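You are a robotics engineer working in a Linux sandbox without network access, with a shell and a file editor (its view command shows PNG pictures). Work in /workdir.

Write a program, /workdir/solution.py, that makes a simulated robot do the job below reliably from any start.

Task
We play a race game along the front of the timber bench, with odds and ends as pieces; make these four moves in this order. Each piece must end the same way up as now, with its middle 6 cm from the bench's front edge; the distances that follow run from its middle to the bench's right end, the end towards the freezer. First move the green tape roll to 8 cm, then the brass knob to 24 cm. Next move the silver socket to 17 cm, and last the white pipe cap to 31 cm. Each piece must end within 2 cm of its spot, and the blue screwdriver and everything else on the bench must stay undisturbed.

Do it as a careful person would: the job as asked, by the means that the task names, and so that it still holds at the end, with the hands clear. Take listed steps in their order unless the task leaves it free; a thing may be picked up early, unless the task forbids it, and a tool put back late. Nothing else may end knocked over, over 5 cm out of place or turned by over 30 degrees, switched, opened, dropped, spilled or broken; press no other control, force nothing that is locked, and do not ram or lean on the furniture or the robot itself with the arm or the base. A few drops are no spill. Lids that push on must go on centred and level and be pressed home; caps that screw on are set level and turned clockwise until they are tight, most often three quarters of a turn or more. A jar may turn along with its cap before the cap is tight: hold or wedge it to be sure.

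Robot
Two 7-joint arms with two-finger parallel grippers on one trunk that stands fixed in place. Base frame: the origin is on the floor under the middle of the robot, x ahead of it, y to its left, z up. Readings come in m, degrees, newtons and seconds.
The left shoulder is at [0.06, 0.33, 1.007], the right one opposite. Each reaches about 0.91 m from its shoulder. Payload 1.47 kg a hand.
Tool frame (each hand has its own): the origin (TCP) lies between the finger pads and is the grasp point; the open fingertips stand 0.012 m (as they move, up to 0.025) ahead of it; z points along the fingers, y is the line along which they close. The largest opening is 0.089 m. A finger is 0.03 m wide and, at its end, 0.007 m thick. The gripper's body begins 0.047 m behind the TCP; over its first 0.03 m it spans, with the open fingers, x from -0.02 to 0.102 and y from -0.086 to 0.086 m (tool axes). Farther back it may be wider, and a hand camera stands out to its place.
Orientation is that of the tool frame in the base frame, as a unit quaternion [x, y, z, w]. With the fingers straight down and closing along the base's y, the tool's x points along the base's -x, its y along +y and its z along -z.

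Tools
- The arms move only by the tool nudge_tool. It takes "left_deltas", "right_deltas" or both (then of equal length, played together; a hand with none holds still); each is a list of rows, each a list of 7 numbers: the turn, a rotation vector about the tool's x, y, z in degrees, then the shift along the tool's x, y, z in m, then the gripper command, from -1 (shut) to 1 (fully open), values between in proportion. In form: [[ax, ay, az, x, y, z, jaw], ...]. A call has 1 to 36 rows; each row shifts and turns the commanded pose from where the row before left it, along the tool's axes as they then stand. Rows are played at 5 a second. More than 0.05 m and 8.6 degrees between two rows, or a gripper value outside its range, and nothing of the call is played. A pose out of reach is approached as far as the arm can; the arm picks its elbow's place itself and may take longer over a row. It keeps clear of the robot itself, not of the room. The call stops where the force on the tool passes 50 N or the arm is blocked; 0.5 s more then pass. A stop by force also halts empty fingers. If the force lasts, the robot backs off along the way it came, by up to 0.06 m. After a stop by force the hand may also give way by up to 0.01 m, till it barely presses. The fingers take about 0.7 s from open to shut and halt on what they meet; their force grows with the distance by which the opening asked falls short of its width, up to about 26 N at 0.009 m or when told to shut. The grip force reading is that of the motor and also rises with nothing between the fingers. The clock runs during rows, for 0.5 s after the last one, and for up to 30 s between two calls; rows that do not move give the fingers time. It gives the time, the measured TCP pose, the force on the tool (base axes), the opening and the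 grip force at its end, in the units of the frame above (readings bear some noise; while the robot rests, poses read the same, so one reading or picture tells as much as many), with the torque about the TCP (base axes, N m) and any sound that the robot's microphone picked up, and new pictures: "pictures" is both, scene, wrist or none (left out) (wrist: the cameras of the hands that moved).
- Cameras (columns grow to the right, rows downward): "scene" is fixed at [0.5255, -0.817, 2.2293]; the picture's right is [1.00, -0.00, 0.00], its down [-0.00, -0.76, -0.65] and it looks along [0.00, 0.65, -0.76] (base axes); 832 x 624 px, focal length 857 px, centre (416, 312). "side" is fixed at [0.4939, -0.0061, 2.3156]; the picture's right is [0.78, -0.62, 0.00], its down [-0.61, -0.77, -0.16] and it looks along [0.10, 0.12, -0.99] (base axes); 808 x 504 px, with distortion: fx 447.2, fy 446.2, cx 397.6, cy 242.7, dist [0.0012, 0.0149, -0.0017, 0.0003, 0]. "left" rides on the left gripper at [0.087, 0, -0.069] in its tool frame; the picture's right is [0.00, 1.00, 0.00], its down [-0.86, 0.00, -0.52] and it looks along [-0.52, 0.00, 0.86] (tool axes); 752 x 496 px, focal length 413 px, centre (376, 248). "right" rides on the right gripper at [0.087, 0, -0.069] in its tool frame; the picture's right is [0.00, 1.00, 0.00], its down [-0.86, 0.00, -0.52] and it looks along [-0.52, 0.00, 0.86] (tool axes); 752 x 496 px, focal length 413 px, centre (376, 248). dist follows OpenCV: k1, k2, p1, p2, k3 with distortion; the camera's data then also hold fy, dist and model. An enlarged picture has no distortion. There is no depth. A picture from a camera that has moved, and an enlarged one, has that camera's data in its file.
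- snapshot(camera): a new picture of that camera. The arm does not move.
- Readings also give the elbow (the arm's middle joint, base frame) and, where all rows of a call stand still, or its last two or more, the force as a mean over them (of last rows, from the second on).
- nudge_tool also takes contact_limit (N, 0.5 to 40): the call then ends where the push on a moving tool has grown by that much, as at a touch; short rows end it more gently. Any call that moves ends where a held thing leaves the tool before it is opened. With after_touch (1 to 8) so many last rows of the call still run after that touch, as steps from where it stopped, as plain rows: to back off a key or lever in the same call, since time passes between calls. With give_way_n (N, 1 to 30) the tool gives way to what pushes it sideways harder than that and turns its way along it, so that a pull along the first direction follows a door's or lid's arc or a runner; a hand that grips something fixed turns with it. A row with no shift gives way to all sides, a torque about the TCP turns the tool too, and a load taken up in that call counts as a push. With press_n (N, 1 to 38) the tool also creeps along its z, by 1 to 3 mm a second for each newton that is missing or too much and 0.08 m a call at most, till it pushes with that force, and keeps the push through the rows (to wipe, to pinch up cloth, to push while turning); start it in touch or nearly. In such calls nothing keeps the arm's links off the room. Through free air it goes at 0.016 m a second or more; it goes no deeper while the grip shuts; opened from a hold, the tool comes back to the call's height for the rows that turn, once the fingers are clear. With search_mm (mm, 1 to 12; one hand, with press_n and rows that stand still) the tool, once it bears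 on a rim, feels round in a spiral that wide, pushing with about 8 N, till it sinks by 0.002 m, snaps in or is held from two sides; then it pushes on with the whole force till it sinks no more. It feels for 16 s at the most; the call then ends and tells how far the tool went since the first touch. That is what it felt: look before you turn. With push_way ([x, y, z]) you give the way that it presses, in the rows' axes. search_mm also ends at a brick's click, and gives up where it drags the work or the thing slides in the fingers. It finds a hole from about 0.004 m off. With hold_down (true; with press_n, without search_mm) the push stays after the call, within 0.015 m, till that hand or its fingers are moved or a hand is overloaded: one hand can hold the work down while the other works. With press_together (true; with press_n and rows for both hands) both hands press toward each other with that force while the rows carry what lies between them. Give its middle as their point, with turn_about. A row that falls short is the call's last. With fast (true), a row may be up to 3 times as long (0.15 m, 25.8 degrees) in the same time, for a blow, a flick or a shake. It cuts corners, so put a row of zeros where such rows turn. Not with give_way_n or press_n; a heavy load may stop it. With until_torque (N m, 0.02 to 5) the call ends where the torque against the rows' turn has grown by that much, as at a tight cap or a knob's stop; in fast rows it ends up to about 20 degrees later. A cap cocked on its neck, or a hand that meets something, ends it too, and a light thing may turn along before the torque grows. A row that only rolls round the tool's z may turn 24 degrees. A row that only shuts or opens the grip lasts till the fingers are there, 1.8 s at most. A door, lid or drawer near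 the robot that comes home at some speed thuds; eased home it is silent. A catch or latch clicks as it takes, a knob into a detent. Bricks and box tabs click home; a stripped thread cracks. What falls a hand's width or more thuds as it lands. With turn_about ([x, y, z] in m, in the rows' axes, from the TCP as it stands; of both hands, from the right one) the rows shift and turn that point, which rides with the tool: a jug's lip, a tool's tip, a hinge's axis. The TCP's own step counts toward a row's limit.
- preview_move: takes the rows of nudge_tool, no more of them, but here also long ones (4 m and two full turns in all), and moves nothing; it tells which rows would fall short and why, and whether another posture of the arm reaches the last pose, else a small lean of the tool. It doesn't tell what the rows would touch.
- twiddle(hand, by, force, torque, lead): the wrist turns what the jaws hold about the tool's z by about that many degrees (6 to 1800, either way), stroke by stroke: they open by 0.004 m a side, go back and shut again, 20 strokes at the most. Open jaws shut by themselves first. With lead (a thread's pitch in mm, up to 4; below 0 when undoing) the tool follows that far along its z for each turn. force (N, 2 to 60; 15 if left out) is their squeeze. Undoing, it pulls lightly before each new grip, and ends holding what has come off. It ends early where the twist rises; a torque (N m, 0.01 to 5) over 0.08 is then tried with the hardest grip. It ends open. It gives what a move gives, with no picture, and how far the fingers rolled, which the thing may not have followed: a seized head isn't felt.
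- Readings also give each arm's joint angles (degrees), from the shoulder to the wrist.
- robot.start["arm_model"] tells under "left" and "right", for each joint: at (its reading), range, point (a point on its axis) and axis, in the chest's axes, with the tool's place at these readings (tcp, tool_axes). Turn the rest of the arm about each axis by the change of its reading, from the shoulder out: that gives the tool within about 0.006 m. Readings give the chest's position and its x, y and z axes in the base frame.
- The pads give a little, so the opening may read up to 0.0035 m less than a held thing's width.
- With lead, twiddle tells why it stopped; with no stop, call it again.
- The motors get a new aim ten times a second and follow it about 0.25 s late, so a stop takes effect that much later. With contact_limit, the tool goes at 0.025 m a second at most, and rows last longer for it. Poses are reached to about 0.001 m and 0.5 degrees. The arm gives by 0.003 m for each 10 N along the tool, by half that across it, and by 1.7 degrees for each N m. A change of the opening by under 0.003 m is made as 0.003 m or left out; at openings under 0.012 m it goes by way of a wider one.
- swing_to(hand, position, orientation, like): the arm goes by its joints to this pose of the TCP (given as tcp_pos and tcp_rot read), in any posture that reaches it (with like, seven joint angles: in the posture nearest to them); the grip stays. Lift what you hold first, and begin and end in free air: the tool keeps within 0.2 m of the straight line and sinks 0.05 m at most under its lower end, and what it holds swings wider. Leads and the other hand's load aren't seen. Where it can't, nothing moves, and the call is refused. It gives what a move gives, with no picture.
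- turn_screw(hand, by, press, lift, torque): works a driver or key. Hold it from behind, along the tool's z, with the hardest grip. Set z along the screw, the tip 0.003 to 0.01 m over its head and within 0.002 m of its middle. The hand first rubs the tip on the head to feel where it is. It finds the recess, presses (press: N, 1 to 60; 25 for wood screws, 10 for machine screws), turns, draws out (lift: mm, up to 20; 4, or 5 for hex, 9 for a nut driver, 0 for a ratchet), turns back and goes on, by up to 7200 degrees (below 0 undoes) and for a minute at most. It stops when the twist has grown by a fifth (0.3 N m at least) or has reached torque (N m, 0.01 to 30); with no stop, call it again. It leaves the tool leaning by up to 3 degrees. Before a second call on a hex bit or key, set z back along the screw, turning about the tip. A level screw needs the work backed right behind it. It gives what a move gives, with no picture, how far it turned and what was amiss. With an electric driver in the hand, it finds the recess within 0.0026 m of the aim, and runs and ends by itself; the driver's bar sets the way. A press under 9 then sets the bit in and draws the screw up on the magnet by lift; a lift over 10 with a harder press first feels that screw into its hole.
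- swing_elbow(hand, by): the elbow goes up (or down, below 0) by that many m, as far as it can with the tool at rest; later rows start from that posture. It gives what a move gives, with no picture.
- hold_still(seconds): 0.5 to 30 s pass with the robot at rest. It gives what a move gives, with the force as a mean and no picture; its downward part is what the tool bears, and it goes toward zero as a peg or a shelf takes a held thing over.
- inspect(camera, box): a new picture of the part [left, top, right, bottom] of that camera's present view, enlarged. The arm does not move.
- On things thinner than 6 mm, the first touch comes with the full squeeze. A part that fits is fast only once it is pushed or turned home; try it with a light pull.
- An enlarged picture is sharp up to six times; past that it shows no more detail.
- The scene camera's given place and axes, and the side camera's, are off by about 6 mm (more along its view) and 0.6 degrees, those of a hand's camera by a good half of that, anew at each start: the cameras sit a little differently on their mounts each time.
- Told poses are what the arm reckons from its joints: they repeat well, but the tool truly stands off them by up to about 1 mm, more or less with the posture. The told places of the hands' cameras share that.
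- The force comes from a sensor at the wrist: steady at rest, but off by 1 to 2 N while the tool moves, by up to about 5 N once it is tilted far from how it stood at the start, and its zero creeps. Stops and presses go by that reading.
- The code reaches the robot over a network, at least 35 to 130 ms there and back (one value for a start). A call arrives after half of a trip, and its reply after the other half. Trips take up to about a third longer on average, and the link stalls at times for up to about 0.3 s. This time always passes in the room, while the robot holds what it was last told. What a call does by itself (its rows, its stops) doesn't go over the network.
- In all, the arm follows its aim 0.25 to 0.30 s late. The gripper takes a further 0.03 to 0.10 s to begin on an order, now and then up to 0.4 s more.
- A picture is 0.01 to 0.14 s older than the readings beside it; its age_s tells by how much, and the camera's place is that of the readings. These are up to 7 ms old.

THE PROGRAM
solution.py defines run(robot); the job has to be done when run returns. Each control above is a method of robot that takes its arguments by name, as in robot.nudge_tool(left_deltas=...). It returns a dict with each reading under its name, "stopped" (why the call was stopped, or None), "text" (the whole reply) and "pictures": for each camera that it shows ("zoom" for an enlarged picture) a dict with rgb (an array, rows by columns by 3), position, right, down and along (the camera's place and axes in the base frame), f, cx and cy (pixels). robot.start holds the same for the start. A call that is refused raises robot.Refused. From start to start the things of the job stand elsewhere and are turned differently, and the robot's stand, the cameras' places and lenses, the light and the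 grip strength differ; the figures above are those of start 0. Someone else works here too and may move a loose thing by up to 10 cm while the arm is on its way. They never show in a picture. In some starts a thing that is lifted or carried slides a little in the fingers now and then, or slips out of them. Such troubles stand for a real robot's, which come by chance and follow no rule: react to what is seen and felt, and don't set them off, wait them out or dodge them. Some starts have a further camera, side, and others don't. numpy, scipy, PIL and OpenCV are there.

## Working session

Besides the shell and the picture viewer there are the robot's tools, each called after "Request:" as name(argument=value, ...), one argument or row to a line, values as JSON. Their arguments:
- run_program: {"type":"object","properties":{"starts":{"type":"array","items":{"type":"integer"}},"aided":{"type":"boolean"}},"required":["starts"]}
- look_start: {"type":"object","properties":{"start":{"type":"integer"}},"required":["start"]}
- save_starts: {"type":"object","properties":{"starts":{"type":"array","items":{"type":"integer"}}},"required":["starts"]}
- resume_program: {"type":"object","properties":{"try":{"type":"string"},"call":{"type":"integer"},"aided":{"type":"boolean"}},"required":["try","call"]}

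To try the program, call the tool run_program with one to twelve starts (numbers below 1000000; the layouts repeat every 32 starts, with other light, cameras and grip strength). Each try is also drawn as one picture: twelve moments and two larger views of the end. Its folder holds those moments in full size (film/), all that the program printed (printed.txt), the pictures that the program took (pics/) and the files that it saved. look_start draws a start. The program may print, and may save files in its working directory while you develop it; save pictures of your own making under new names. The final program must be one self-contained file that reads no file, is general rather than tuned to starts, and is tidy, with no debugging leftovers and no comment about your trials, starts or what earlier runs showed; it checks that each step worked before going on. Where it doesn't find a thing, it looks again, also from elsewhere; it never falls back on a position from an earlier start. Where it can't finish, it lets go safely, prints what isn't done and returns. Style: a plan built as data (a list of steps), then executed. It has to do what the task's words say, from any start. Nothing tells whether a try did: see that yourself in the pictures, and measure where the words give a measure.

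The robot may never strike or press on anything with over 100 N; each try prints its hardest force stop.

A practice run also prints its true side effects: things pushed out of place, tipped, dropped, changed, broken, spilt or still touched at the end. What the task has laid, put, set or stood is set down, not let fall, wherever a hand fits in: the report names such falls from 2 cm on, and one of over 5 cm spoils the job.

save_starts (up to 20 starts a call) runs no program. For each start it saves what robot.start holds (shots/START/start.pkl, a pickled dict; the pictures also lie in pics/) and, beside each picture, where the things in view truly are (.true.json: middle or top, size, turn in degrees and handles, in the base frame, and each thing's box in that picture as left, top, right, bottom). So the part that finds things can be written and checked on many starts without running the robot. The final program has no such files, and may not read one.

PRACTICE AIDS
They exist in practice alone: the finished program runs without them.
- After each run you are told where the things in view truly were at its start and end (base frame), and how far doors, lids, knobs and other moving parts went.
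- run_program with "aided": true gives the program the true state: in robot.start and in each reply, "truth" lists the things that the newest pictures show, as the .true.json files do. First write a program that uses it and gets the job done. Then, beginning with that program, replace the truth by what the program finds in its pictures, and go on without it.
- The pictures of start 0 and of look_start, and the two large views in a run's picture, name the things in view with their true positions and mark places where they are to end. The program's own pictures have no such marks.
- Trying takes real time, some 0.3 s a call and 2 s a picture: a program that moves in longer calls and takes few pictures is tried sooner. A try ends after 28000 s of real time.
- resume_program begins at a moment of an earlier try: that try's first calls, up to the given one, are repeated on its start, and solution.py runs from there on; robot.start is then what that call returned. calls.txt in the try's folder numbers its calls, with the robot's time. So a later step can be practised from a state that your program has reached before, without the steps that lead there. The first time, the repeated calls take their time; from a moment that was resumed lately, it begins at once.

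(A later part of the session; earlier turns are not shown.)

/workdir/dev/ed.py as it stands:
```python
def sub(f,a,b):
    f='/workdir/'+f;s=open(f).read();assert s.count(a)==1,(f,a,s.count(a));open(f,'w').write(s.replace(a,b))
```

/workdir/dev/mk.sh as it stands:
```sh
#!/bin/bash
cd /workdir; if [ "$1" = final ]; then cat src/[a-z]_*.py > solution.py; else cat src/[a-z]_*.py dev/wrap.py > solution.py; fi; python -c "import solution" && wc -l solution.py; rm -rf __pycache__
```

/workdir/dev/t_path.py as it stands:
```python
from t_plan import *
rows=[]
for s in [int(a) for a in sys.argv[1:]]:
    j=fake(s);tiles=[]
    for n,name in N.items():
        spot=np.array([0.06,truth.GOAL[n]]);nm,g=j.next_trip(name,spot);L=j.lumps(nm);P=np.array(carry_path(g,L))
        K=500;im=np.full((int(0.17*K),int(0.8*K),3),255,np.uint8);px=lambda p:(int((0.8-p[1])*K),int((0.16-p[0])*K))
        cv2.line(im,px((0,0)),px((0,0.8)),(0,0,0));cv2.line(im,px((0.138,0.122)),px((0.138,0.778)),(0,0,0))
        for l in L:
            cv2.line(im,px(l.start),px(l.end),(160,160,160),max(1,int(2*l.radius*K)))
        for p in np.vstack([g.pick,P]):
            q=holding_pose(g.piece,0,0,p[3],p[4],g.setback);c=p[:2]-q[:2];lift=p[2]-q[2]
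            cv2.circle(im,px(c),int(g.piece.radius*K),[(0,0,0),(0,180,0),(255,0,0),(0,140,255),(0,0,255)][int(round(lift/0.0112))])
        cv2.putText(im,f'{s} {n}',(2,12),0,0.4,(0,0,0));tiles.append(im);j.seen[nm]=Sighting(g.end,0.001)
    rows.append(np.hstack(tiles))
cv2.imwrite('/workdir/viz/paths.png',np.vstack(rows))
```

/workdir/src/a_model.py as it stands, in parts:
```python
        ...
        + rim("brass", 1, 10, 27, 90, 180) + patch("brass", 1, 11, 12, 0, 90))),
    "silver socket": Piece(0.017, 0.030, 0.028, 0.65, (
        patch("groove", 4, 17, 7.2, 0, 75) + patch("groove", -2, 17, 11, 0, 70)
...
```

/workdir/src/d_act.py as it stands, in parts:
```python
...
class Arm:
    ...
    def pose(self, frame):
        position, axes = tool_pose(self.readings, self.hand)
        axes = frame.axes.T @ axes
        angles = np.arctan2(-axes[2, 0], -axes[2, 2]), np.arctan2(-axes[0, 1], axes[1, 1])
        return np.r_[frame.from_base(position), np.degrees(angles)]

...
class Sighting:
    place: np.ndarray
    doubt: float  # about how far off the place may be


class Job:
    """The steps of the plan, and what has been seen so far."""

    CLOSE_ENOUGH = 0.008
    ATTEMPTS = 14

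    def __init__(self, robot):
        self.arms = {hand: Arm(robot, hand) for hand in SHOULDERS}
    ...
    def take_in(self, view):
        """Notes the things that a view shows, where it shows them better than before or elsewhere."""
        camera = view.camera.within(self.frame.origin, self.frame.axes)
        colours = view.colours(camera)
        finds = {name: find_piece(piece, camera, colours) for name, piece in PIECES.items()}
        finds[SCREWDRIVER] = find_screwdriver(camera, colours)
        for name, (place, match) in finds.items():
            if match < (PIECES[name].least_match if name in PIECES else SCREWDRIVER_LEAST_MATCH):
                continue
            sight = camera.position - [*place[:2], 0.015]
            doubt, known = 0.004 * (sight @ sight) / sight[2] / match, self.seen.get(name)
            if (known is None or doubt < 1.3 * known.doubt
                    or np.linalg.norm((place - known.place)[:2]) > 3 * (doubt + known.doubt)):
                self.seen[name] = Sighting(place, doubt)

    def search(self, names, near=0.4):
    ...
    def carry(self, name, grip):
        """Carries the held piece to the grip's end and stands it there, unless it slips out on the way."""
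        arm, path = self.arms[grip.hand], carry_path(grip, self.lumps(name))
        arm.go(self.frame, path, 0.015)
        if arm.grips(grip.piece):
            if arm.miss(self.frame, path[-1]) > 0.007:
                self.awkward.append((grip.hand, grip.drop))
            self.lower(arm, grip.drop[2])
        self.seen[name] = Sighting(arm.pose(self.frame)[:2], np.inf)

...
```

View /workdir/viz/s.png

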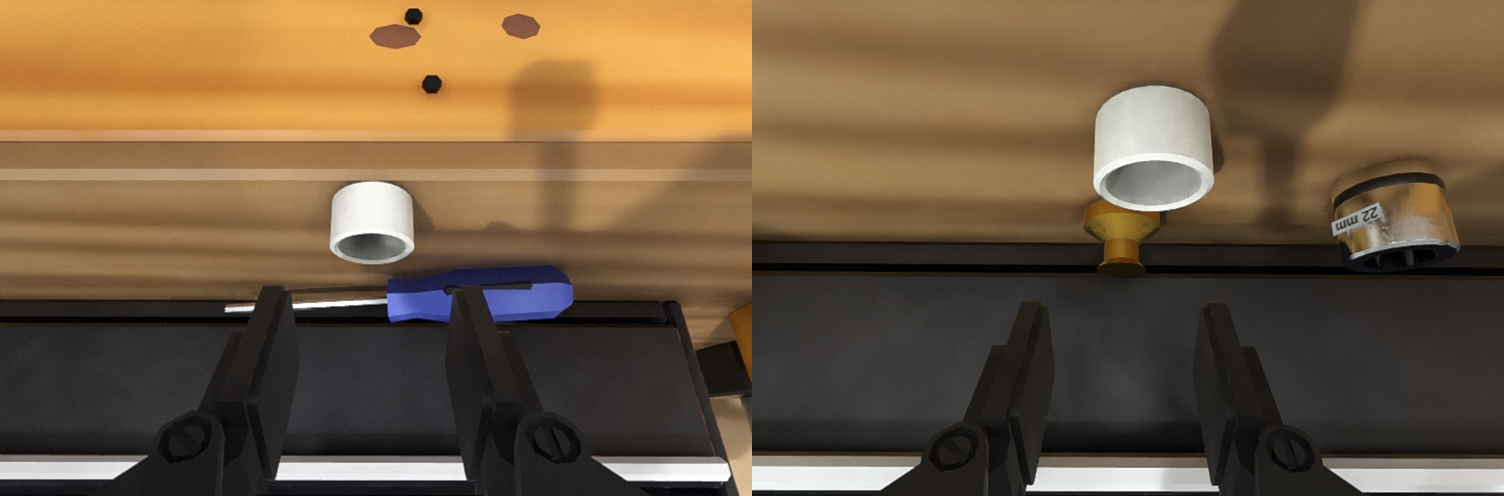

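```bash
cd /workdir/dev && python - <<'EOF'
from ed import sub
sub('src/d_act.py',"""    doubt: float  # about how far off the place may be
""","""    doubt: float  # about how far off the place may be
    match: float

    def outdoes(self, older):
        \"\"\"Whether this shows the same place more sharply, or a new place that can be believed.\"\"\"
        apart = np.linalg.norm((self.place - older.place)[:2])
        if apart < 3 * (self.doubt + older.doubt):
            return self.doubt < 1.3 * older.doubt
        return apart < 0.12 or self.match > older.match
""")
sub('src/d_act.py',"""            doubt, known = 0.004 * (sight @ sight) / sight[2] / match, self.seen.get(name)
            if (known is None or doubt < 1.3 * known.doubt
                    or np.linalg.norm((place - known.place)[:2]) > 3 * (doubt + known.doubt)):
                self.seen[name] = Sighting(place, doubt)
""","""            sighting = Sighting(place, 0.004 * (sight @ sight) / sight[2] / match, match)
            if name not in self.seen or sighting.outdoes(self.seen[name]):
                self.seen[name] = sighting
""")
sub('src/d_act.py',"Sighting(arm.pose(self.frame)[:2], np.inf)","Sighting(arm.pose(self.frame)[:2], np.inf, 0)")
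sub('src/a_model.py',"0.028, 0.65, (","0.028, 0.75, (")
EOF
sed -i 's/,0.001)/,0.001,1)/g' t_plan.py t_path.py; cd ..; dev/mk.sh
```

```text
965 solution.py
```

Request:
run_program(
  starts=[111,113,114,115,117,118,120,121,124,125,107,109],
  aided=true,
)

```text
start 111: the program ran to its end; ended at 134 s after 64 calls; force stops 0; side effects: none; picture: runs/013_start111/film.png
truly, at the start (base frame, m): tape roll middle [0.673, -0.112, 1.079], turned 131.0 degrees; cabinet knob middle [0.725, 0.0, 1.083], turned -43.0 degrees; socket middle [0.732, 0.075, 1.085], turned 69.0 degrees; pipe cap middle [0.732, 0.161, 1.081], turned -32.0 degrees; screwdriver middle [0.68, 0.28, 1.085], turned -90.0 degrees
truly, at the end (base frame, m): tape roll middle [0.689, -0.261, 1.08], turned 121.0 degrees; cabinet knob middle [0.69, -0.101, 1.083], turned -59.0 degrees; socket middle [0.688, -0.171, 1.085], turned 59.0 degrees; pipe cap middle [0.691, -0.032, 1.081], turned -37.0 degrees; screwdriver middle [0.68, 0.28, 1.085], turned -90.0 degrees
truly, parts that move: black chest second drawer slides from 0 (shut) to 213 (open) mm: 0 at the start, 0 to 0 on the way, 0 at the end; black chest bottom drawer slides from 0 (shut) to 213 (open) mm: 0 at the start, 0 to 0 on the way, 0 at the end; black chest third drawer slides from 0 (shut) to 213 (open) mm: 0 at the start, 0 to 0 on the way, 0 at the end; black chest fourth drawer slides from 0 (shut) to 213 (open) mm: 0 at the start, 0 to 0 on the way, 0 at the end; black chest top drawer slides from 0 (shut) to 213 (open) mm: 0 at the start, 0 to 0 on the way, 0 at the end
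All four pieces stand on their spots.
calls 64 clock 133.7 cpu 20 stops 0 awk 0 frame 0.17 [ 0.6314 -0.3443]

start 113: the program ran to its end; ended at 155 s after 67 calls; force stops 0; side effects: none; picture: runs/013_start113/film.png
truly, at the start (base frame, m): tape roll middle [0.695, -0.169, 1.079], turned 75.0 degrees; cabinet knob middle [0.675, 0.006, 1.083], turned -13.0 degrees; socket middle [0.734, -0.001, 1.085], turned 101.0 degrees; pipe cap middle [0.732, 0.263, 1.081], turned -151.0 degrees; screwdriver middle [0.67, 0.271, 1.085], turned -95.0 degrees
truly, at the end (base frame, m): tape roll middle [0.689, -0.312, 1.08], turned 60.0 degrees; cabinet knob middle [0.692, -0.151, 1.083], turned -17.0 degrees; socket middle [0.691, -0.222, 1.085], turned 92.0 degrees; pipe cap middle [0.694, -0.083, 1.081], turned 179.0 degrees; screwdriver middle [0.67, 0.271, 1.085], turned -95.0 degrees; screwdriver middle [0.66, 0.5, 1.085], turned -90.0 degrees
truly, parts that move: black chest second drawer slides from 0 (shut) to 213 (open) mm: 0 at the start, 0 to 0 on the way, 0 at the end; black chest bottom drawer slides from 0 (shut) to 213 (open) mm: 0 at the start, 0 to 0 on the way, 0 at the end; black chest third drawer slides from 0 (shut) to 213 (open) mm: 0 at the start, 0 to 0 on the way, 0 at the end; black chest fourth drawer slides from 0 (shut) to 213 (open) mm: 0 at the start, 0 to 0 on the way, 0 at the end; black chest top drawer slides from 0 (shut) to 213 (open) mm: 0 at the start, 0 to 0 on the way, 0 at the end
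All four pieces stand on their spots.
calls 67 clock 155.3 cpu 20 stops 0 awk 0 frame 0.08 [ 0.6301 -0.3933]

start 114: the program ran to its end; ended at 143 s after 67 calls; force stops 0; side effects: none; picture: runs/013_start114/film.png
truly, at the start (base frame, m): tape roll middle [0.679, -0.141, 1.08], turned 34.0 degrees; cabinet knob middle [0.647, -0.038, 1.083], turned -124.0 degrees; socket middle [0.663, 0.084, 1.085], turned -79.0 degrees; pipe cap middle [0.693, 0.222, 1.081], turned -150.0 degrees; screwdriver middle [0.63, 0.237, 1.085], turned -90.0 degrees
truly, at the end (base frame, m): tape roll middle [0.641, -0.312, 1.08], turned 19.0 degrees; cabinet knob middle [0.64, -0.152, 1.083], turned -134.0 degrees; socket middle [0.64, -0.222, 1.085], turned -90.0 degrees; pipe cap middle [0.643, -0.082, 1.081], turned -156.0 degrees; screwdriver middle [0.63, 0.237, 1.085], turned -90.0 degrees; screwdriver middle [0.61, 0.5, 1.085], turned -90.0 degrees
truly, parts that move: black chest second drawer slides from 0 (shut) to 213 (open) mm: 0 at the start, 0 to 0 on the way, 0 at the end; black chest third drawer slides from 0 (shut) to 213 (open) mm: 0 at the start, 0 to 0 on the way, 0 at the end; black chest bottom drawer slides from 0 (shut) to 213 (open) mm: 0 at the start, 0 to 0 on the way, 0 at the end; black chest fourth drawer slides from 0 (shut) to 213 (open) mm: 0 at the start, 0 to 0 on the way, 0 at the end; black chest top drawer slides from 0 (shut) to 213 (open) mm: 0 at the start, 0 to 0 on the way, 0 at the end
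All four pieces stand on their spots.
calls 67 clock 142.6 cpu 22 stops 1 awk 0 frame 0.06 [ 0.5795 -0.3923]

start 115: the program ran to its end; ended at 132 s after 65 calls; force stops 0; side effects: none; picture: runs/013_start115/film.png
truly, at the start (base frame, m): tape roll middle [0.57, -0.174, 1.08], turned -56.0 degrees; cabinet knob middle [0.566, 0.006, 1.083], turned -144.0 degrees; socket middle [0.635, 0.019, 1.085], turned 29.0 degrees; pipe cap middle [0.628, 0.076, 1.081], turned -14.0 degrees; screwdriver middle [0.585, 0.247, 1.085], turned -127.0 degrees; black chest second drawer middle [0.746, 0.01, 1.22], slid to 0.0 (shut 0.0, open 0.213); black chest third drawer middle [0.748, 0.01, 1.305], slid to 0.0 (shut 0.0, open 0.213); black chest bottom drawer middle [0.745, 0.01, 1.126], slid to 0.0 (shut 0.0, open 0.213); black chest fourth drawer middle [0.751, 0.01, 1.377], slid to 0.0 (shut 0.0, open 0.213); black chest top drawer middle [0.752, 0.01, 1.436], slid to 0.0 (shut 0.0, open 0.213)
truly, at the end (base frame, m): tape roll middle [0.59, -0.36, 1.08], turned -70.0 degrees; cabinet knob middle [0.592, -0.2, 1.083], turned -144.0 degrees; socket middle [0.589, -0.27, 1.085], turned 1.0 degrees; pipe cap middle [0.59, -0.13, 1.081], turned -24.0 degrees; screwdriver middle [0.585, 0.247, 1.085], turned -127.0 degrees; screwdriver middle [0.56, 0.45, 1.085], turned -90.0 degrees; hardware pack middle [0.67, 0.45, 1.125], turned -76.0 degrees; shop rag middle [0.594, 0.65, 1.071], its own corners [[0.541, 0.749, 1.071], [0.549, 0.55, 1.071], [0.554, 0.548, 1.073], [0.542, 0.746, 1.074]], 52% lying open
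truly, parts that move: black chest second drawer slides from 0 (shut) to 213 (open) mm: 0 at the start, 0 to 0 on the way, 0 at the end; black chest third drawer slides from 0 (shut) to 213 (open) mm: 0 at the start, 0 to 0 on the way, 0 at the end; black chest bottom drawer slides from 0 (shut) to 213 (open) mm: 0 at the start, 0 to 0 on the way, 0 at the end; black chest fourth drawer slides from 0 (shut) to 213 (open) mm: 0 at the start, 0 to 0 on the way, 0 at the end; black chest top drawer slides from 0 (shut) to 213 (open) mm: 0 at the start, 0 to 0 on the way, 0 at the end
All four pieces stand on their spots.
calls 65 clock 131.9 cpu 21 stops 0 awk 0 frame -0.18 [ 0.5282 -0.4383]

start 117: the program ran to its end; ended at 152 s after 68 calls; force stops 0; side effects: none; picture: runs/013_start117/film.png
truly, at the start (base frame, m): tape roll middle [0.625, -0.226, 1.08], turned 92.0 degrees; cabinet knob middle [0.618, -0.043, 1.083], turned 146.0 degrees; socket middle [0.609, 0.226, 1.085], turned 105.0 degrees; pipe cap middle [0.691, -0.048, 1.081], turned 116.0 degrees; screwdriver middle [0.665, 0.18, 1.085], turned -90.0 degrees
truly, at the end (base frame, m): tape roll middle [0.64, -0.31, 1.08], turned 86.0 degrees; cabinet knob middle [0.641, -0.15, 1.083], turned 146.0 degrees; socket middle [0.638, -0.22, 1.085], turned 74.0 degrees; pipe cap middle [0.64, -0.079, 1.081], turned 114.0 degrees; screwdriver middle [0.665, 0.18, 1.085], turned -90.0 degrees; screwdriver middle [0.61, 0.5, 1.085], turned -90.0 degrees
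truly, parts that move: black chest second drawer slides from 0 (shut) to 213 (open) mm: 0 at the start, 0 to 0 on the way, 0 at the end; black chest third drawer slides from 0 (shut) to 213 (open) mm: 0 at the start, 0 to 0 on the way, 0 at the end; black chest bottom drawer slides from 0 (shut) to 213 (open) mm: 0 at the start, 0 to 0 on the way, 0 at the end; black chest fourth drawer slides from 0 (shut) to 213 (open) mm: 0 at the start, 0 to 0 on the way, 0 at the end; black chest top drawer slides from 0 (shut) to 213 (open) mm: 0 at the start, 0 to 0 on the way, 0 at the end
All four pieces stand on their spots.
calls 68 clock 152.0 cpu 20 stops 1 awk 1 frame -0.08 [ 0.5796 -0.3893]

start 118: the program ran to its end; ended at 137 s after 65 calls; force stops 0; side effects: none; picture: runs/013_start118/film.png
truly, at the start (base frame, m): tape roll middle [0.668, -0.091, 1.08], turned 124.0 degrees; cabinet knob middle [0.662, 0.008, 1.083], turned -83.0 degrees; socket middle [0.628, 0.127, 1.085], turned 98.0 degrees; pipe cap middle [0.688, 0.24, 1.081], turned 84.0 degrees; screwdriver middle [0.63, 0.292, 1.085], turned -90.0 degrees
truly, at the end (base frame, m): tape roll middle [0.638, -0.259, 1.08], turned 114.0 degrees; cabinet knob middle [0.64, -0.1, 1.083], turned -82.0 degrees; socket middle [0.64, -0.169, 1.085], turned 82.0 degrees; pipe cap middle [0.641, -0.031, 1.081], turned 83.0 degrees; screwdriver middle [0.63, 0.292, 1.085], turned -90.0 degrees; screwdriver middle [0.61, 0.55, 1.085], turned -90.0 degrees
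truly, parts that move: black chest second drawer slides from 0 (shut) to 213 (open) mm: 0 at the start, 0 to 0 on the way, 0 at the end; black chest third drawer slides from 0 (shut) to 213 (open) mm: 0 at the start, 0 to 0 on the way, 0 at the end; black chest bottom drawer slides from 0 (shut) to 213 (open) mm: 0 at the start, 0 to 0 on the way, 0 at the end; black chest fourth drawer slides from 0 (shut) to 213 (open) mm: 0 at the start, 0 to 0 on the way, 0 at the end; black chest top drawer slides from 0 (shut) to 213 (open) mm: 0 at the start, 0 to 0 on the way, 0 at the end
All four pieces stand on their spots.
calls 65 clock 137.1 cpu 20 stops 0 awk 0 frame -0.0 [ 0.5787 -0.3392]

start 120: the program ran to its end; ended at 135 s after 64 calls; force stops 0; side effects: none; picture: runs/013_start120/film.png
truly, at the start (base frame, m): tape roll middle [0.63, -0.073, 1.079], turned -166.0 degrees; cabinet knob middle [0.669, 0.033, 1.083], turned -17.0 degrees; socket middle [0.649, 0.142, 1.085], turned -85.0 degrees; pipe cap middle [0.698, 0.263, 1.081], turned -106.0 degrees; screwdriver middle [0.63, 0.323, 1.085], turned -90.0 degrees
truly, at the end (base frame, m): tape roll middle [0.64, -0.259, 1.08], turned -176.0 degrees; cabinet knob middle [0.644, -0.098, 1.083], turned -21.0 degrees; socket middle [0.641, -0.169, 1.085], turned -103.0 degrees; pipe cap middle [0.642, -0.028, 1.081], turned -114.0 degrees; screwdriver middle [0.63, 0.323, 1.085], turned -90.0 degrees; screwdriver middle [0.61, 0.55, 1.085], turned -90.0 degrees
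truly, parts that move: black chest second drawer slides from 0 (shut) to 213 (open) mm: 0 at the start, 0 to 0 on the way, 0 at the end; black chest third drawer slides from 0 (shut) to 213 (open) mm: 0 at the start, 0 to 0 on the way, 0 at the end; black chest bottom drawer slides from 0 (shut) to 213 (open) mm: 0 at the start, 0 to 0 on the way, 0 at the end; black chest fourth drawer slides from 0 (shut) to 213 (open) mm: 0 at the start, 0 to 0 on the way, 0 at the end; black chest top drawer slides from 0 (shut) to 213 (open) mm: 0 at the start, 0 to 0 on the way, 0 at the end
All four pieces stand on their spots.
calls 64 clock 135.3 cpu 21 stops 0 awk 0 frame -0.04 [ 0.58   -0.3386]

start 121: the program ran to its end; ended at 127 s after 64 calls; force stops 0; side effects: none; picture: runs/013_start121/film.png
truly, at the start (base frame, m): tape roll middle [0.618, -0.121, 1.08], turned 139.0 degrees; cabinet knob middle [0.56, 0.045, 1.083], turned -156.0 degrees; socket middle [0.646, 0.036, 1.085], turned 110.0 degrees; pipe cap middle [0.58, 0.137, 1.081], turned 158.0 degrees; screwdriver middle [0.572, 0.317, 1.085], turned -86.0 degrees; black chest second drawer middle [0.746, 0.11, 1.22], slid to 0.0 (shut 0.0, open 0.213); black chest third drawer middle [0.748, 0.11, 1.305], slid to 0.0 (shut 0.0, open 0.213)
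truly, at the end (base frame, m): tape roll middle [0.59, -0.26, 1.08], turned 134.0 degrees; cabinet knob middle [0.59, -0.1, 1.083], turned -156.0 degrees; socket middle [0.589, -0.169, 1.085], turned 110.0 degrees; pipe cap middle [0.592, -0.03, 1.081], turned 158.0 degrees; screwdriver middle [0.572, 0.317, 1.085], turned -86.0 degrees; screwdriver middle [0.56, 0.55, 1.085], turned -90.0 degrees; hardware pack middle [0.67, 0.55, 1.125], turned -76.0 degrees
truly, parts that move: black chest second drawer slides from 0 (shut) to 213 (open) mm: 0 at the start, 0 to 0 on the way, 0 at the end; black chest third drawer slides from 0 (shut) to 213 (open) mm: 0 at the start, 0 to 0 on the way, 0 at the end; black chest bottom drawer slides from 0 (shut) to 213 (open) mm: 0 at the start, 0 to 0 on the way, 0 at the end; black chest fourth drawer slides from 0 (shut) to 213 (open) mm: 0 at the start, 0 to 0 on the way, 0 at the end; black chest top drawer slides from 0 (shut) to 213 (open) mm: 0 at the start, 0 to 0 on the way, 0 at the end
All four pieces stand on their spots.
calls 64 clock 127.2 cpu 20 stops 0 awk 0 frame -0.01 [ 0.5299 -0.3393]

start 124: the program ran to its end; ended at 139 s after 76 calls; force stops 0; side effects: none; picture: runs/013_start124/film.png
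truly, at the start (base frame, m): tape roll middle [0.637, -0.135, 1.08], turned -178.0 degrees; cabinet knob middle [0.64, -0.023, 1.083], turned -14.0 degrees; socket middle [0.692, 0.065, 1.085], turned 136.0 degrees; pipe cap middle [0.618, 0.054, 1.081], turned -10.0 degrees; screwdriver middle [0.691, 0.347, 1.085], turned -97.0 degrees
truly, at the end (base frame, m): tape roll middle [0.64, -0.261, 1.08], turned 172.0 degrees; cabinet knob middle [0.64, -0.101, 1.083], turned -17.0 degrees; socket middle [0.639, -0.171, 1.085], turned 135.0 degrees; pipe cap middle [0.642, -0.031, 1.081], turned -24.0 degrees; screwdriver middle [0.691, 0.347, 1.085], turned -97.0 degrees; screwdriver middle [0.61, 0.55, 1.085], turned -90.0 degrees
truly, parts that move: black chest second drawer slides from 0 (shut) to 213 (open) mm: 0 at the start, 0 to 0 on the way, 0 at the end; black chest third drawer slides from 0 (shut) to 213 (open) mm: 0 at the start, 0 to 0 on the way, 0 at the end; black chest bottom drawer slides from 0 (shut) to 213 (open) mm: 0 at the start, 0 to 0 on the way, 0 at the end; black chest fourth drawer slides from 0 (shut) to 213 (open) mm: 0 at the start, 0 to 0 on the way, 0 at the end; black chest top drawer slides from 0 (shut) to 213 (open) mm: 0 at the start, 0 to 0 on the way, 0 at the end
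All four pieces stand on their spots.
calls 76 clock 138.7 cpu 23 stops 0 awk 0 frame -0.03 [ 0.5789 -0.341 ]

start 125: the program ran to its end; ended at 135 s after 68 calls; force stops 0; side effects: none; picture: runs/013_start125/film.png
truly, at the start (base frame, m): tape roll middle [0.628, -0.172, 1.079], turned -47.0 degrees; cabinet knob middle [0.602, 0.03, 1.083], turned 169.0 degrees; socket middle [0.687, 0.047, 1.085], turned 34.0 degrees; pipe cap middle [0.599, 0.133, 1.081], turned 82.0 degrees; screwdriver middle [0.63, 0.277, 1.085], turned -90.0 degrees
truly, at the end (base frame, m): tape roll middle [0.641, -0.309, 1.08], turned -57.0 degrees; cabinet knob middle [0.642, -0.149, 1.083], turned 177.0 degrees; socket middle [0.64, -0.218, 1.085], turned 29.0 degrees; pipe cap middle [0.641, -0.079, 1.081], turned 67.0 degrees; screwdriver middle [0.63, 0.277, 1.085], turned -90.0 degrees; screwdriver middle [0.61, 0.5, 1.085], turned -90.0 degrees
truly, parts that move: black chest second drawer slides from 0 (shut) to 213 (open) mm: 0 at the start, 0 to 0 on the way, 0 at the end; black chest third drawer slides from 0 (shut) to 213 (open) mm: 0 at the start, 0 to 0 on the way, 0 at the end; black chest bottom drawer slides from 0 (shut) to 213 (open) mm: 0 at the start, 0 to 0 on the way, 0 at the end; black chest fourth drawer slides from 0 (shut) to 213 (open) mm: 0 at the start, 0 to 0 on the way, 0 at the end; black chest top drawer slides from 0 (shut) to 213 (open) mm: 0 at the start, 0 to 0 on the way, 0 at the end
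All four pieces stand on their spots.
calls 68 clock 134.8 cpu 22 stops 0 awk 0 frame 0.06 [ 0.5798 -0.3888]

start 107: the program ran to its end; ended at 143 s after 64 calls; force stops 0; side effects: none; picture: runs/013_start107/film.png
truly, at the start (base frame, m): tape roll middle [0.714, -0.171, 1.08], turned -11.0 degrees; cabinet knob middle [0.645, -0.034, 1.083], turned 114.0 degrees; socket middle [0.732, -0.017, 1.085], turned 31.0 degrees; pipe cap middle [0.744, 0.081, 1.081], turned 61.0 degrees; screwdriver middle [0.68, 0.185, 1.085], turned -90.0 degrees; black chest second drawer middle [0.846, 0.01, 1.22], slid to 0.0 (shut 0.0, open 0.213); black chest third drawer middle [0.848, 0.01, 1.305], slid to 0.0 (shut 0.0, open 0.213); black chest bottom drawer middle [0.845, 0.01, 1.126], slid to 0.0 (shut 0.0, open 0.213); black chest fourth drawer middle [0.851, 0.01, 1.377], slid to 0.0 (shut 0.0, open 0.213); black chest top drawer middle [0.852, 0.01, 1.436], slid to 0.0 (shut 0.0, open 0.213)
truly, at the end (base frame, m): tape roll middle [0.689, -0.36, 1.08], turned -26.0 degrees; cabinet knob middle [0.69, -0.2, 1.083], turned 108.0 degrees; socket middle [0.689, -0.269, 1.085], turned 15.0 degrees; pipe cap middle [0.695, -0.131, 1.081], turned 51.0 degrees; screwdriver middle [0.68, 0.185, 1.085], turned -90.0 degrees; screwdriver middle [0.66, 0.45, 1.085], turned -90.0 degrees
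truly, parts that move: black chest second drawer slides from 0 (shut) to 213 (open) mm: 0 at the start, 0 to 0 on the way, 0 at the end; black chest third drawer slides from 0 (shut) to 213 (open) mm: 0 at the start, 0 to 0 on the way, 0 at the end; black chest bottom drawer slides from 0 (shut) to 213 (open) mm: 0 at the start, 0 to 0 on the way, 0 at the end; black chest fourth drawer slides from 0 (shut) to 213 (open) mm: 0 at the start, 0 to 0 on the way, 0 at the end; black chest top drawer slides from 0 (shut) to 213 (open) mm: 0 at the start, 0 to 0 on the way, 0 at the end
All four pieces stand on their spots.
calls 64 clock 142.8 cpu 20 stops 0 awk 0 frame -0.09 [ 0.6294 -0.4388]

start 109: the program ran to its end; ended at 165 s after 70 calls; force stops 0; side effects: none; picture: runs/013_start109/film.png
truly, at the start (base frame, m): tape roll middle [0.674, 0.002, 1.079], turned -167.0 degrees; cabinet knob middle [0.713, 0.084, 1.083], turned -162.0 degrees; socket middle [0.648, 0.083, 1.085], turned -77.0 degrees; pipe cap middle [0.71, 0.228, 1.081], turned -90.0 degrees; screwdriver middle [0.652, 0.235, 1.085], turned 83.0 degrees
truly, at the end (base frame, m): tape roll middle [0.687, -0.26, 1.08], turned -171.0 degrees; cabinet knob middle [0.69, -0.099, 1.083], turned -178.0 degrees; socket middle [0.688, -0.169, 1.085], turned -87.0 degrees; pipe cap middle [0.69, -0.03, 1.081], turned -100.0 degrees; screwdriver middle [0.652, 0.235, 1.085], turned 83.0 degrees
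truly, parts that move: black chest second drawer slides from 0 (shut) to 213 (open) mm: 0 at the start, 0 to 0 on the way, 0 at the end; black chest third drawer slides from 0 (shut) to 213 (open) mm: 0 at the start, 0 to 0 on the way, 0 at the end; black chest bottom drawer slides from 0 (shut) to 213 (open) mm: 0 at the start, 0 to 0 on the way, 0 at the end; black chest fourth drawer slides from 0 (shut) to 213 (open) mm: 0 at the start, 0 to 0 on the way, 0 at the end; black chest top drawer slides from 0 (shut) to 213 (open) mm: 0 at the start, 0 to 0 on the way, 0 at the end
All four pieces stand on their spots.
calls 70 clock 164.7 cpu 22 stops 0 awk 0 frame -0.12 [ 0.6283 -0.3388]
```

```bash
cd /workdir && python dev/digest.py 013
```

```text
013_start107 snaps 17 j7min -176.0 err {'roll': 1.8, 'knob': 4.8, 'socket': 2.2, 'cap': 4.4, 'driver': 0.9}
013_start109 snaps 19 j7min -169.0 err {'roll': 3.2, 'knob': 4.3, 'cap': 6.9, 'driver': 1.6, 'socket': 2.2}
     #12 snap survey/search/view_of/picture
     #32 snap move/attempt/look_for/search/view_of/picture
013_start111 snaps 17 j7min -176.0 err {'roll': 3.1, 'knob': 3.2, 'socket': 3.7, 'cap': 4.5, 'driver': 1.6}
013_start113 snaps 17 j7min -175.0 err {'roll': 1.9, 'knob': 2.1, 'socket': 2.5, 'cap': 1.8, 'driver': 0.9}
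013_start114 snaps 18 j7min -168.0 err {'roll': 2.3, 'knob': 1.8, 'socket': 2.0, 'cap': 4.1, 'driver': 0.5}
     #26 bring/travel knob [0.067, 0.354, 0.013]->[0.045, 0.42, 0.014] tilt 0
     #26 bring/travel knob [0.045, 0.42, 0.014]->[0.044, 0.427, 0.013] tilt 0
     #60 carry/lower STOP the force on the tool changed by as much at [0.052, 0.309, 0.041] gap 0.0296 F[0.0, 0.0, 1.0]
013_start115 snaps 18 j7min -165.0 err {'roll': 3.8, 'knob': 5.2, 'socket': 4.5, 'cap': 5.6, 'driver': 1.1}
     #14 bring/travel roll [0.042, 0.266, 0.01]->[0.072, 0.308, 0.01] tilt 0
013_start117 snaps 17 j7min -169.0 err {'roll': 2.0, 'knob': 3.0, 'cap': 2.9, 'socket': 5.1, 'driver': 2.5}
     #47 carry/lower STOP the force on the tool changed by as much at [0.049, 0.175, 0.042] gap 0.0331 F[-1.0, 0.0, 1.0]
013_start118 snaps 17 j7min -168.0 err {'roll': 1.7, 'knob': 2.6, 'socket': 2.5, 'cap': 3.4, 'driver': 1.4}
     #20 carry/lower F [2.4, 0.7, 4.4]
013_start120 snaps 17 j7min -173.0 err {'roll': 1.7, 'knob': 1.5, 'socket': 1.3, 'cap': 2.4, 'driver': 1.2}
013_start121 snaps 17 j7min -168.0 err {'roll': 2.7, 'socket': 3.8, 'knob': 2.5, 'cap': 3.3, 'driver': 1.1}
013_start124 snaps 21 j7min -176.0 err {'roll': 2.9, 'knob': 4.0, 'socket': 5.9, 'cap': 3.4, 'driver': 1.9}
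     #48 bring/travel knob [0.062, 0.24, 0.013]->[0.1, 0.193, 0.013] tilt 0
013_start125 snaps 19 j7min -173.0 err {'roll': 2.4, 'knob': 3.8, 'socket': 1.8, 'cap': 2.1, 'driver': 1.0}
     #26 bring/travel knob [0.022, 0.418, 0.013]->[0.044, 0.371, 0.013] tilt 0
     #26 bring/travel knob [0.044, 0.371, 0.013]->[0.046, 0.367, 0.013] tilt 0
     #28 bring/travel knob [0.046, 0.367, 0.013]->[0.058, 0.342, 0.013] tilt 0
```

```bash
cd /workdir && sed -n '/^30 /,$p' runs/013_start124/dev.txt | cut -c1-175
```

```text
30 58s r nudge move/attempt/take/set_gap 1 [ 0.0577  0.3177  0.03   25.     -0.1   ]  gap 0.0308 F [-0.2  0.3  0. ] j [  70   25  -50   80    9   60 -156]
31 61s r nudge move/attempt/carry 10 [ 0.0595  0.2405  0.0423 25.     -0.1   ]  gap 0.0308 F [ 0.1  0.  -0.4] j [  70   16  -54   88    5   58 -161]
      TRUTH brass knob [0.06  0.318 0.014] -> [0.062 0.24  0.026] tilt 0
32 63s r nudge move/attempt/carry/lower 6 [ 0.06    0.2401  0.0308 25.     -0.1   ]  gap 0.0308 F [ 0.   0.1 -0.1] j [  71   16  -54   90    5   56 -161]
      TRUTH brass knob [0.062 0.24  0.026] -> [0.062 0.24  0.014] tilt 0
33 64s r nudge move/attempt/let_go/set_gap 1 [ 0.06    0.2402  0.0307 25.1     0.1   ]  gap 0.044 F [ 0.2 -0.1  0. ] j [  70   16  -53   91    5   56 -161]
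34 66s r nudge move/attempt/let_go 6 [ 0.039   0.2402  0.0755 25.1     0.1   ]  gap 0.044 F [ 0.  -0.4 -0.1] j [  73   12  -54   87    0   62 -158]
35 snap right move/attempt/picture
      see brass knob [0.061  0.2396] q0.86 err [-1.1 -0.6] 
      see silver socket [0.1112 0.4037] q0.92 err [-1.9 -2.6] 
   TRIP silver socket right c1.9 [0.112 0.405] [0.06 0.17] [ 0.103  0.405  0.03  40.     0.   ] [ 0.052  0.17   0.03  40.     0.   ]
36 69s r nudge move/view_of/bring/travel 5 [ 0.0006  0.277   0.1499 19.9    10.1   ]  gap 0.0889 F [-0.1  0.1  0.3] j [  69   17  -52   66   10   83 -169]
37 snap right move/view_of/picture
      see brass knob [0.0612 0.2388] q0.99 err [-0.9 -1.5] 
      see silver socket [0.1108 0.4032] q0.93 err [-2.2 -3.1] 
      see white pipe cap [0.0372 0.3927] q0.99 err [-1.8 -2.6] 
   TRIP silver socket right c1.6 [0.111 0.403] [0.06 0.17] [ 0.103  0.403  0.03  40.     0.   ] [ 0.052  0.17   0.03  40.     0.   ]
38 72s r nudge move/attempt/hover/bring/travel 8 [ 0.0657  0.4034  0.0743 40.1     0.1   ]  gap 0.046 F [-0.2 -0.2  0.2] j [  76   31  -52   73    2   52 -145]
39 snap right move/attempt/picture
      see silver socket [0.1136 0.4055] q0.91 err [ 0.5 -0.8] 
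      see white pipe cap [0.0376 0.3949] q1.00 err [-1.4 -0.3] 
40 74s r nudge move/attempt/hover/bring/travel 2 [ 0.0574  0.4052  0.0753 44.9     0.    ]  gap 0.046 F [ 0.  -0.2  0. ] j [  83   29  -56   81   -3   44 -140]
41 78s r nudge move/attempt/take 14 [ 0.1021  0.4051  0.0306 44.9     0.    ]  gap 0.046 F [-0.2 -0.3  0. ] j [  74   36  -52   77    3   40 -144]
42 78s r nudge move/attempt/take/set_gap 1 [ 0.102   0.4052  0.0307 45.1     0.1   ]  gap 0.0332 F [-0.5 -0.2  0.3] j [  74   36  -52   77    3   40 -144]
43 86s r nudge move/attempt/carry 31 [ 0.0495  0.1708  0.0418 44.9     0.2   ]  gap 0.0332 F [ 0.1  0.1 -0.2] j [  86  -13  -63  116  -48   34 -129]
      TRUTH silver socket [0.113 0.405 0.015] -> [0.06  0.171 0.026] tilt 0
44 88s r nudge move/attempt/carry/lower 6 [ 0.0493  0.1706  0.0306 45.2     0.1   ]  gap 0.0332 F [0.8 0.3 2.8] j [  85  -12  -64  118  -49   32 -128]
      TRUTH silver socket [0.06  0.171 0.026] -> [0.06  0.17  0.015] tilt 0
45 89s r nudge move/attempt/let_go/set_gap 1 [ 0.0495  0.1706  0.0289 44.7     0.2   ]  gap 0.0464 F [ 0.1 -0.2  0.2] j [  86  -12  -64  118  -48   32 -128]
46 91s r nudge move/attempt/let_go 8 [ 0.0055  0.1704  0.0736 44.8    -0.2   ]  gap 0.0464 F [0.1 0.  0.1] j [  79  -24  -49  119  -54   45 -125]
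47 snap right move/attempt/picture
      see green tape roll [0.0588 0.08  ] q0.61 err [-2.4 -0.3] 
      see brass knob [0.059  0.2382] q0.60 err [-3.1 -2. ] 
      see silver socket [0.0572 0.1702] q0.89 err [-2.9 -0.1] 
   TRIP white pipe cap right c0.1 [0.038 0.395] [0.06 0.31] [ 0.037  0.395  0.031 25.    15.   ] [ 0.059  0.31   0.031 25.     0.   ]
48 94s r nudge move/view_of/bring/travel 8 [ 0.0015  0.3371  0.1497 25.     15.2   ]  gap 0.0889 F [0.1 0.2 0.2] j [  78   22  -61   66   16   77 -172]
      TRUTH brass knob [0.062 0.24  0.013] -> [0.1   0.193 0.013] tilt 0
49 snap right move/view_of/picture
      see brass knob [0.0994 0.1906] q0.97 err [-0.7 -2.6] 
      see white pipe cap [0.0376 0.3932] q1.00 err [-1.5 -2.1] 
   TRIP white pipe cap right c0.1 [0.038 0.395] [0.06 0.31] [ 0.037  0.395  0.031 25.    15.   ] [ 0.059  0.31   0.031 25.     0.   ]
50 97s r nudge move/attempt/hover/bring/travel 6 [ 0.0168  0.3894  0.0749 25.     15.1   ]  gap 0.0444 F [-0.3  0.3  0.3] j [  78   29  -59   71   20   68 -170]
51 snap right move/attempt/picture
      see white pipe cap [0.0376 0.394 ] q0.98 err [-1.4 -1.2] 
52 100s r nudge move/attempt/hover/bring/travel 2 [ 0.0163  0.3878  0.0758 24.9    15.    ]  gap 0.0444 F [0.  0.5 0.3] j [  79   28  -59   72   20   68 -170]
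53 102s r nudge move/attempt/take 12 [ 0.0361  0.3933  0.0309 25.     15.1   ]  gap 0.0444 F [-0.1  0.5  0.4] j [  76   32  -56   74   22   62 -171]
54 104s r nudge move/attempt/take/set_gap 1 [ 0.0362  0.3932  0.0311 25.     15.1   ]  gap 0.0297 F [0.  0.5 0.5] j [  76   32  -56   74   22   62 -171]
55 107s r nudge move/attempt/carry 11 [ 0.0596  0.3102  0.0432 25.2    -0.2   ]  gap 0.0297 F [0.  0.3 0.2] j [  76   30  -63   78   19   64 -162]
      TRUTH white pipe cap [0.039 0.394 0.011] -> [0.063 0.31  0.023] tilt 0
56 109s r nudge move/attempt/carry/lower 6 [ 0.0596  0.3104  0.0312 25.2    -0.1   ]  gap 0.0297 F [0.6 0.  2.8] j [  77   29  -62   80   18   61 -162]
      TRUTH white pipe cap [0.063 0.31  0.023] -> [0.063 0.31  0.011] tilt 0
57 110s r nudge move/attempt/let_go/set_gap 1 [ 0.0595  0.3105  0.0296 25.2    -0.1   ]  gap 0.044 F [0.3 0.  0.4] j [  77   29  -62   81   18   61 -162]
58 111s r nudge move/attempt/let_go 6 [ 0.0384  0.3108  0.0748 25.2    -0.1   ]  gap 0.044 F [0.5 0.1 0.1] j [  80   27  -66   77   16   67 -161]
59 snap right move/attempt/picture
      see brass knob [0.0982 0.1925] q0.73 err [-1.9 -0.7] 
      see white pipe cap [0.0614 0.31  ] q0.96 err [-1.7 -0.3] 
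60 114s r nudge check/search/view_of/bring/travel 7 [ 0.0102  0.1955  0.1499 14.8     4.7   ]  gap 0.0889 F [-0.2  0.4  0.3] j [  66   20  -64   64   17   91 -176]
61 snap right check/search/view_of/picture
      see green tape roll [0.0596 0.0786] q0.94 err [-1.6 -1.6] 
      see brass knob [0.0974 0.1916] q0.81 err [-2.7 -1.6] 
      see silver socket [0.0584 0.1696] q0.82 err [-1.7 -0.6] 
      see white pipe cap [0.0606 0.3086] q0.99 err [-2.5 -1.6] 
   TRIP brass knob right c0.6 [0.097 0.192] [0.06 0.24] [ 0.099  0.192  0.03  20.     5.   ] [ 0.062  0.24   0.03  20.     0.   ]
62 116s r nudge check/move/view_of/bring/travel 2 [ 0.0001  0.2106  0.1497 15.2     5.1   ]  gap 0.0889 F [0.3 0.2 0.3] j [  70   19  -64   66   15   90 -173]
63 snap right check/move/view_of/picture
      see green tape roll [0.0602 0.0776] q0.93 err [-1.  -2.6] 
      see brass knob [0.0986 0.1912] q0.82 err [-1.6 -2.1] 
      see silver socket [0.0592 0.169 ] q0.85 err [-0.9 -1.2] 
      see white pipe cap [0.0616 0.3084] q0.99 err [-1.5 -1.9] 
   TRIP brass knob right c0.7 [0.099 0.191] [0.06 0.24] [ 0.1    0.191  0.03  20.     5.   ] [ 0.062  0.24   0.03  20.     0.   ]
64 119s r nudge check/move/attempt/hover/bring/travel 6 [ 0.0839  0.1899  0.0754 19.8     5.    ]  gap 0.0436 F [-0.2  0.3  0.2] j [  50   21  -43   73   12   72 -175]
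65 snap right check/move/attempt/picture
      see brass knob [0.0988 0.1919] q0.78 err [-1.4 -1.4] 
      see silver socket [0.0592 0.1697] q0.90 err [-0.9 -0.6] 
66 121s r nudge check/move/attempt/hover/bring/travel 2 [ 0.0844  0.1914  0.0754 19.8     5.1   ]  gap 0.0436 F [0.  0.1 0.2] j [  50   21  -43   73   12   72 -175]
67 124s r nudge check/move/attempt/take 11 [ 0.1006  0.1915  0.0302 20.4     5.    ]  gap 0.0436 F [0.  0.2 0.5] j [  49   22  -41   79   13   64 -176]
68 125s r nudge check/move/attempt/take/set_gap 1 [ 0.1006  0.1915  0.0304 20.4     5.    ]  gap 0.0312 F [0.1 0.3 0.6] j [  49   22  -41   78   13   64 -176]
69 128s r nudge check/move/attempt/carry 10 [ 0.0613  0.2399  0.0419 19.9     0.1   ]  gap 0.0312 F [ 0.1  0.4 -0.1] j [  57   18  -41   81    6   66 -162]
      TRUTH brass knob [0.1   0.191 0.014] -> [0.061 0.24  0.025] tilt 1
70 130s r nudge check/move/attempt/carry/lower 6 [ 0.0615  0.2403  0.0304 19.9    -0.    ]  gap 0.0312 F [-0.2  0.2  1.4] j [  58   18  -41   83    6   64 -162]
      TRUTH brass knob [0.061 0.24  0.025] -> [0.061 0.24  0.014] tilt 0
71 131s r nudge check/move/attempt/let_go/set_gap 1 [ 0.0615  0.24    0.03   19.9    -0.    ]  gap 0.044 F [-0.3  0.5  0.6] j [  58   18  -41   83    6   64 -162]
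72 132s r nudge check/move/attempt/let_go 6 [ 0.0453  0.24    0.0752 19.8     0.1   ]  gap 0.044 F [0.  0.2 0.1] j [  58   16  -41   77    4   72 -160]
73 snap right check/move/attempt/picture
      see brass knob [0.059  0.2397] q0.95 err [-2.1 -0.6] 
      see silver socket [0.0596 0.1695] q0.98 err [-0.6 -0.8] 
      see white pipe cap [0.0608 0.3089] q0.98 err [-2.2 -1.4] 
74 135s r nudge check/search/view_of/bring/travel 5 [ 0.0096  0.1957  0.1498 15.2     5.    ]  gap 0.0889 F [-0.2  0.4 -0.1] j [  52   14  -40   65    7   89 -170]
75 snap right check/search/view_of/picture
      see green tape roll [0.06   0.0776] q0.95 err [-1.2 -2.6] 
      see brass knob [0.0592 0.2385] q0.99 err [-2.  -1.8] 
      see silver socket [0.0588 0.169 ] q0.84 err [-1.3 -1.2] 
      see white pipe cap [0.0608 0.3081] q0.99 err [-2.2 -2.2] 
76 139s r nudge clear_hands/park/travel 14 [ -0.2779  -0.0192   0.1812  10.1    -40.1   ]  gap 0.0889 F [0.  0.3 0.4] j [  48  -44  -18  102  -25  116 -117]
END {'blue screwdriver': [0.1176, 0.7407, -1.6953], 'green tape roll': [0.06, 0.0776], 'brass knob': [0.0592, 0.2385], 'silver socket': [0.0588, 0.169], 'white pipe cap': [0.0
```

```bash
cd /workdir && sed -n '/^24 /,/^33 /p' runs/013_start125/dev.txt | cut -c1-175;  sed -n '/^43 /,/^48 /p' runs/013_start117/dev.txt | cut -c1-175; sed -n '/^11 /,/^13 /p;/^29 /,/^33 /p' runs/013_start109/dev.txt | cut -c1-175
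```

```text
24 47s r nudge move/view_of/bring/travel 10 [ 0.0008  0.3182  0.1495 20.2    10.    ]  gap 0.0888 F [ 0.6 -0.1  0.5] j [  72   17  -57   68   11   82 -170]
25 snap right move/view_of/picture
      see brass knob [0.021  0.4185] q0.93 err [-1.3  0.3] 
      see silver socket [0.1058 0.4359] q0.94 err [-1.4  0.8] 
      see white pipe cap [0.0172 0.5218] q0.60 err [-2.1  0.6] (rejected)
   TRIP brass knob right c0.0 [0.021 0.418] [0.06 0.24] [ 0.021  0.418  0.031 25.     0.   ] [ 0.059  0.24   0.031 25.     0.   ]
26 51s r nudge move/attempt/hover/bring/travel 7 [-0.0005  0.4181  0.0757 24.8    -0.1   ]  gap 0.0444 F [0.4 0.1 0.2] j [  81   25  -57   74    9   70 -150]
      TRUTH brass knob [0.022 0.418 0.013] -> [0.044 0.371 0.013] tilt 0
      TRUTH brass knob [0.044 0.371 0.013] -> [0.046 0.367 0.013] tilt 0
27 snap right move/attempt/picture
      see brass knob [0.0444 0.3706] q0.79 err [-1.8  3.4] 
      see silver socket [0.1072 0.4362] q0.99 err [-0.1  1.1] 
      see white pipe cap [0.018  0.5215] q1.00 err [-1.4  0.3] 
   TRIP brass knob right c0.0 [0.044 0.371] [0.06 0.24] [ 0.044  0.371  0.031 25.     0.   ] [ 0.059  0.24   0.031 25.     0.   ]
28 54s r nudge move/attempt/hover/bring/travel 5 [ 0.0221  0.3709  0.0751 25.1     0.1   ]  gap 0.0444 F [0.3 0.1 0.2] j [  79   22  -58   79    8   66 -155]
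      TRUTH brass knob [0.046 0.367 0.013] -> [0.058 0.342 0.013] tilt 0
29 snap right move/attempt/picture
      see brass knob [0.0568 0.3428] q0.80 err [-1.4  0.7] 
      see silver socket [0.1058 0.4362] q0.64 err [-1.5  1.1] (rejected)
   TRIP brass knob right c0.0 [0.057 0.343] [0.06 0.24] [ 0.056  0.343  0.031 25.     0.   ] [ 0.059  0.24   0.031 25.     0.   ]
30 56s r nudge move/attempt/hover/bring/travel 4 [ 0.0357  0.3421  0.0763 25.1     0.1   ]  gap 0.0444 F [0.4 0.  0. ] j [  76   20  -57   80    7   66 -157]
31 snap right move/attempt/picture
      see brass knob [0.0572 0.3422] q0.85 err [-1.  0.] 
      see silver socket [0.107  0.4362] q0.97 err [-0.3  1.1] 
32 58s r nudge move/attempt/hover/bring/travel 2 [ 0.0357  0.3422  0.0752 25.1     0.1   ]  gap 0.0444 F [ 0.4 -0.2  0.1] j [  76   20  -57   80    7   65 -157]
33 61s r nudge move/attempt/take 11 [ 0.0557  0.3423  0.0312 24.5    -0.1   ]  gap 0.0444 F [ 0.5 -0.2  0. ] j [  73   24  -56   83   12   60 -160]
43 84s l nudge move/attempt/take 14 [ 0.0161  0.6151  0.0291 44.6     5.3   ]  gap 0.046 F [-0.7 -0.3 -0.2] j [  20  -14   -6  127  -33   27 -137]
44 85s l nudge move/attempt/take/set_gap 1 [ 0.016   0.615   0.0292 44.6     5.3   ]  gap 0.0336 F [-1.  -0.4 -0.1] j [  20  -14   -6  127  -33   27 -137]
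45 96s l nudge move/attempt/carry 36 [  0.0741   0.2922   0.0527  45.2    -20.6   ]  gap 0.0331 F [-0.8  0.  -0.5] j [  32   22    8   82  -27   35 -146]
      TRUTH silver socket [0.029 0.616 0.015] -> [0.085 0.289 0.025] tilt 0
46 100s l nudge move/attempt/carry 18 [  0.0494   0.1752   0.0423  45.4    -30.1   ]  gap 0.0331 F [ 0.2 -0.5  2.8] j [  38   36   12   63  -28   40 -150]
      TRUTH silver socket [0.085 0.289 0.025] -> [0.06  0.17  0.015] tilt 0
47 101s l nudge move/attempt/carry/lower 6 [  0.0487   0.1754   0.0424  45.3    -30.2   ] STOP stopped in row 5 (left hand): the force on the tool changed by as much as was as
48 102s l nudge move/attempt/let_go/set_gap 1 [  0.0498   0.1749   0.0419  45.2    -30.3   ]  gap 0.0464 F [-0.8 -0.1  0.2] j [  38   36   12   63  -28   40 -150]
11 24s l nudge survey/search/view_of/bring/travel 10 [  0.0108   0.4088   0.1503  29.8    -10.2   ]  gap 0.0888 F [-0.1  0.  -0.1] j [  33   14   -7   69   -6   68 -163]
12 snap left survey/search/view_of/picture
      see green tape roll [0.044  0.3414] q0.92 err [-1.7 -0.8] 
      see brass knob [0.0828 0.4236] q0.97 err [-1.8 -0.7] 
      see silver socket [0.018  0.4226] q0.78 err [-1.5 -0.5] 
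      see white pipe cap [0.0798 0.5668] q0.89 err [-1.4 -1.4] 
   TRIP green tape roll right c0.5 [0.044 0.341] [0.06 0.08] [ 0.045  0.342  0.023 30.    15.   ] [  0.061   0.08    0.023  30.    -10.   ]
13 29s l nudge move/view_of/bring/park/travel 16 [-0.3292  0.6993  0.1804  9.9    40.2   ]  gap 0.0888 F [-0.1 -0.1  0.2] j [  26  -41  -11  103  -16  111 -129]
29 68s l nudge move/attempt/hover/bring/travel 6 [ 0.0367  0.4246  0.0756 39.9    -0.1   ]  gap 0.0436 F [-0.2  0.2 -0.1] j [  37    9  -12   93  -21   44 -143]
30 snap left move/attempt/picture
      see silver socket [0.0187 0.4227] q0.91 err [-0.8 -0.5] 
      see white pipe cap [0.0261 0.4211] q0.53 err [ -55.1 -147.1] (rejected)
31 71s l nudge move/attempt/look_for/search/view_of/bring/travel 6 [  0.0107   0.4323   0.1501  24.9    -10.1   ]  gap 0.0888 F [ 0.   0.  -0.2] j [  31   17   -9   63   -3   
32 snap left move/attempt/look_for/search/view_of/picture
      see brass knob [0.0826 0.4242] q0.96 err [-1.9 -0.1] 
      see silver socket [0.0178 0.4232] q0.72 err [-1.8  0. ] (rejected)
      see white pipe cap [0.0794 0.568 ] q1.00 err [-1.8 -0.2] 
33 74s l nudge move/attempt/hover/bring/travel 6 [ 0.0365  0.4237  0.0757 40.     -0.3   ]  gap 0.0439 F [-0.1  0.  -0.2] j [  36    9  -11   93  -21   43 -143]
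```

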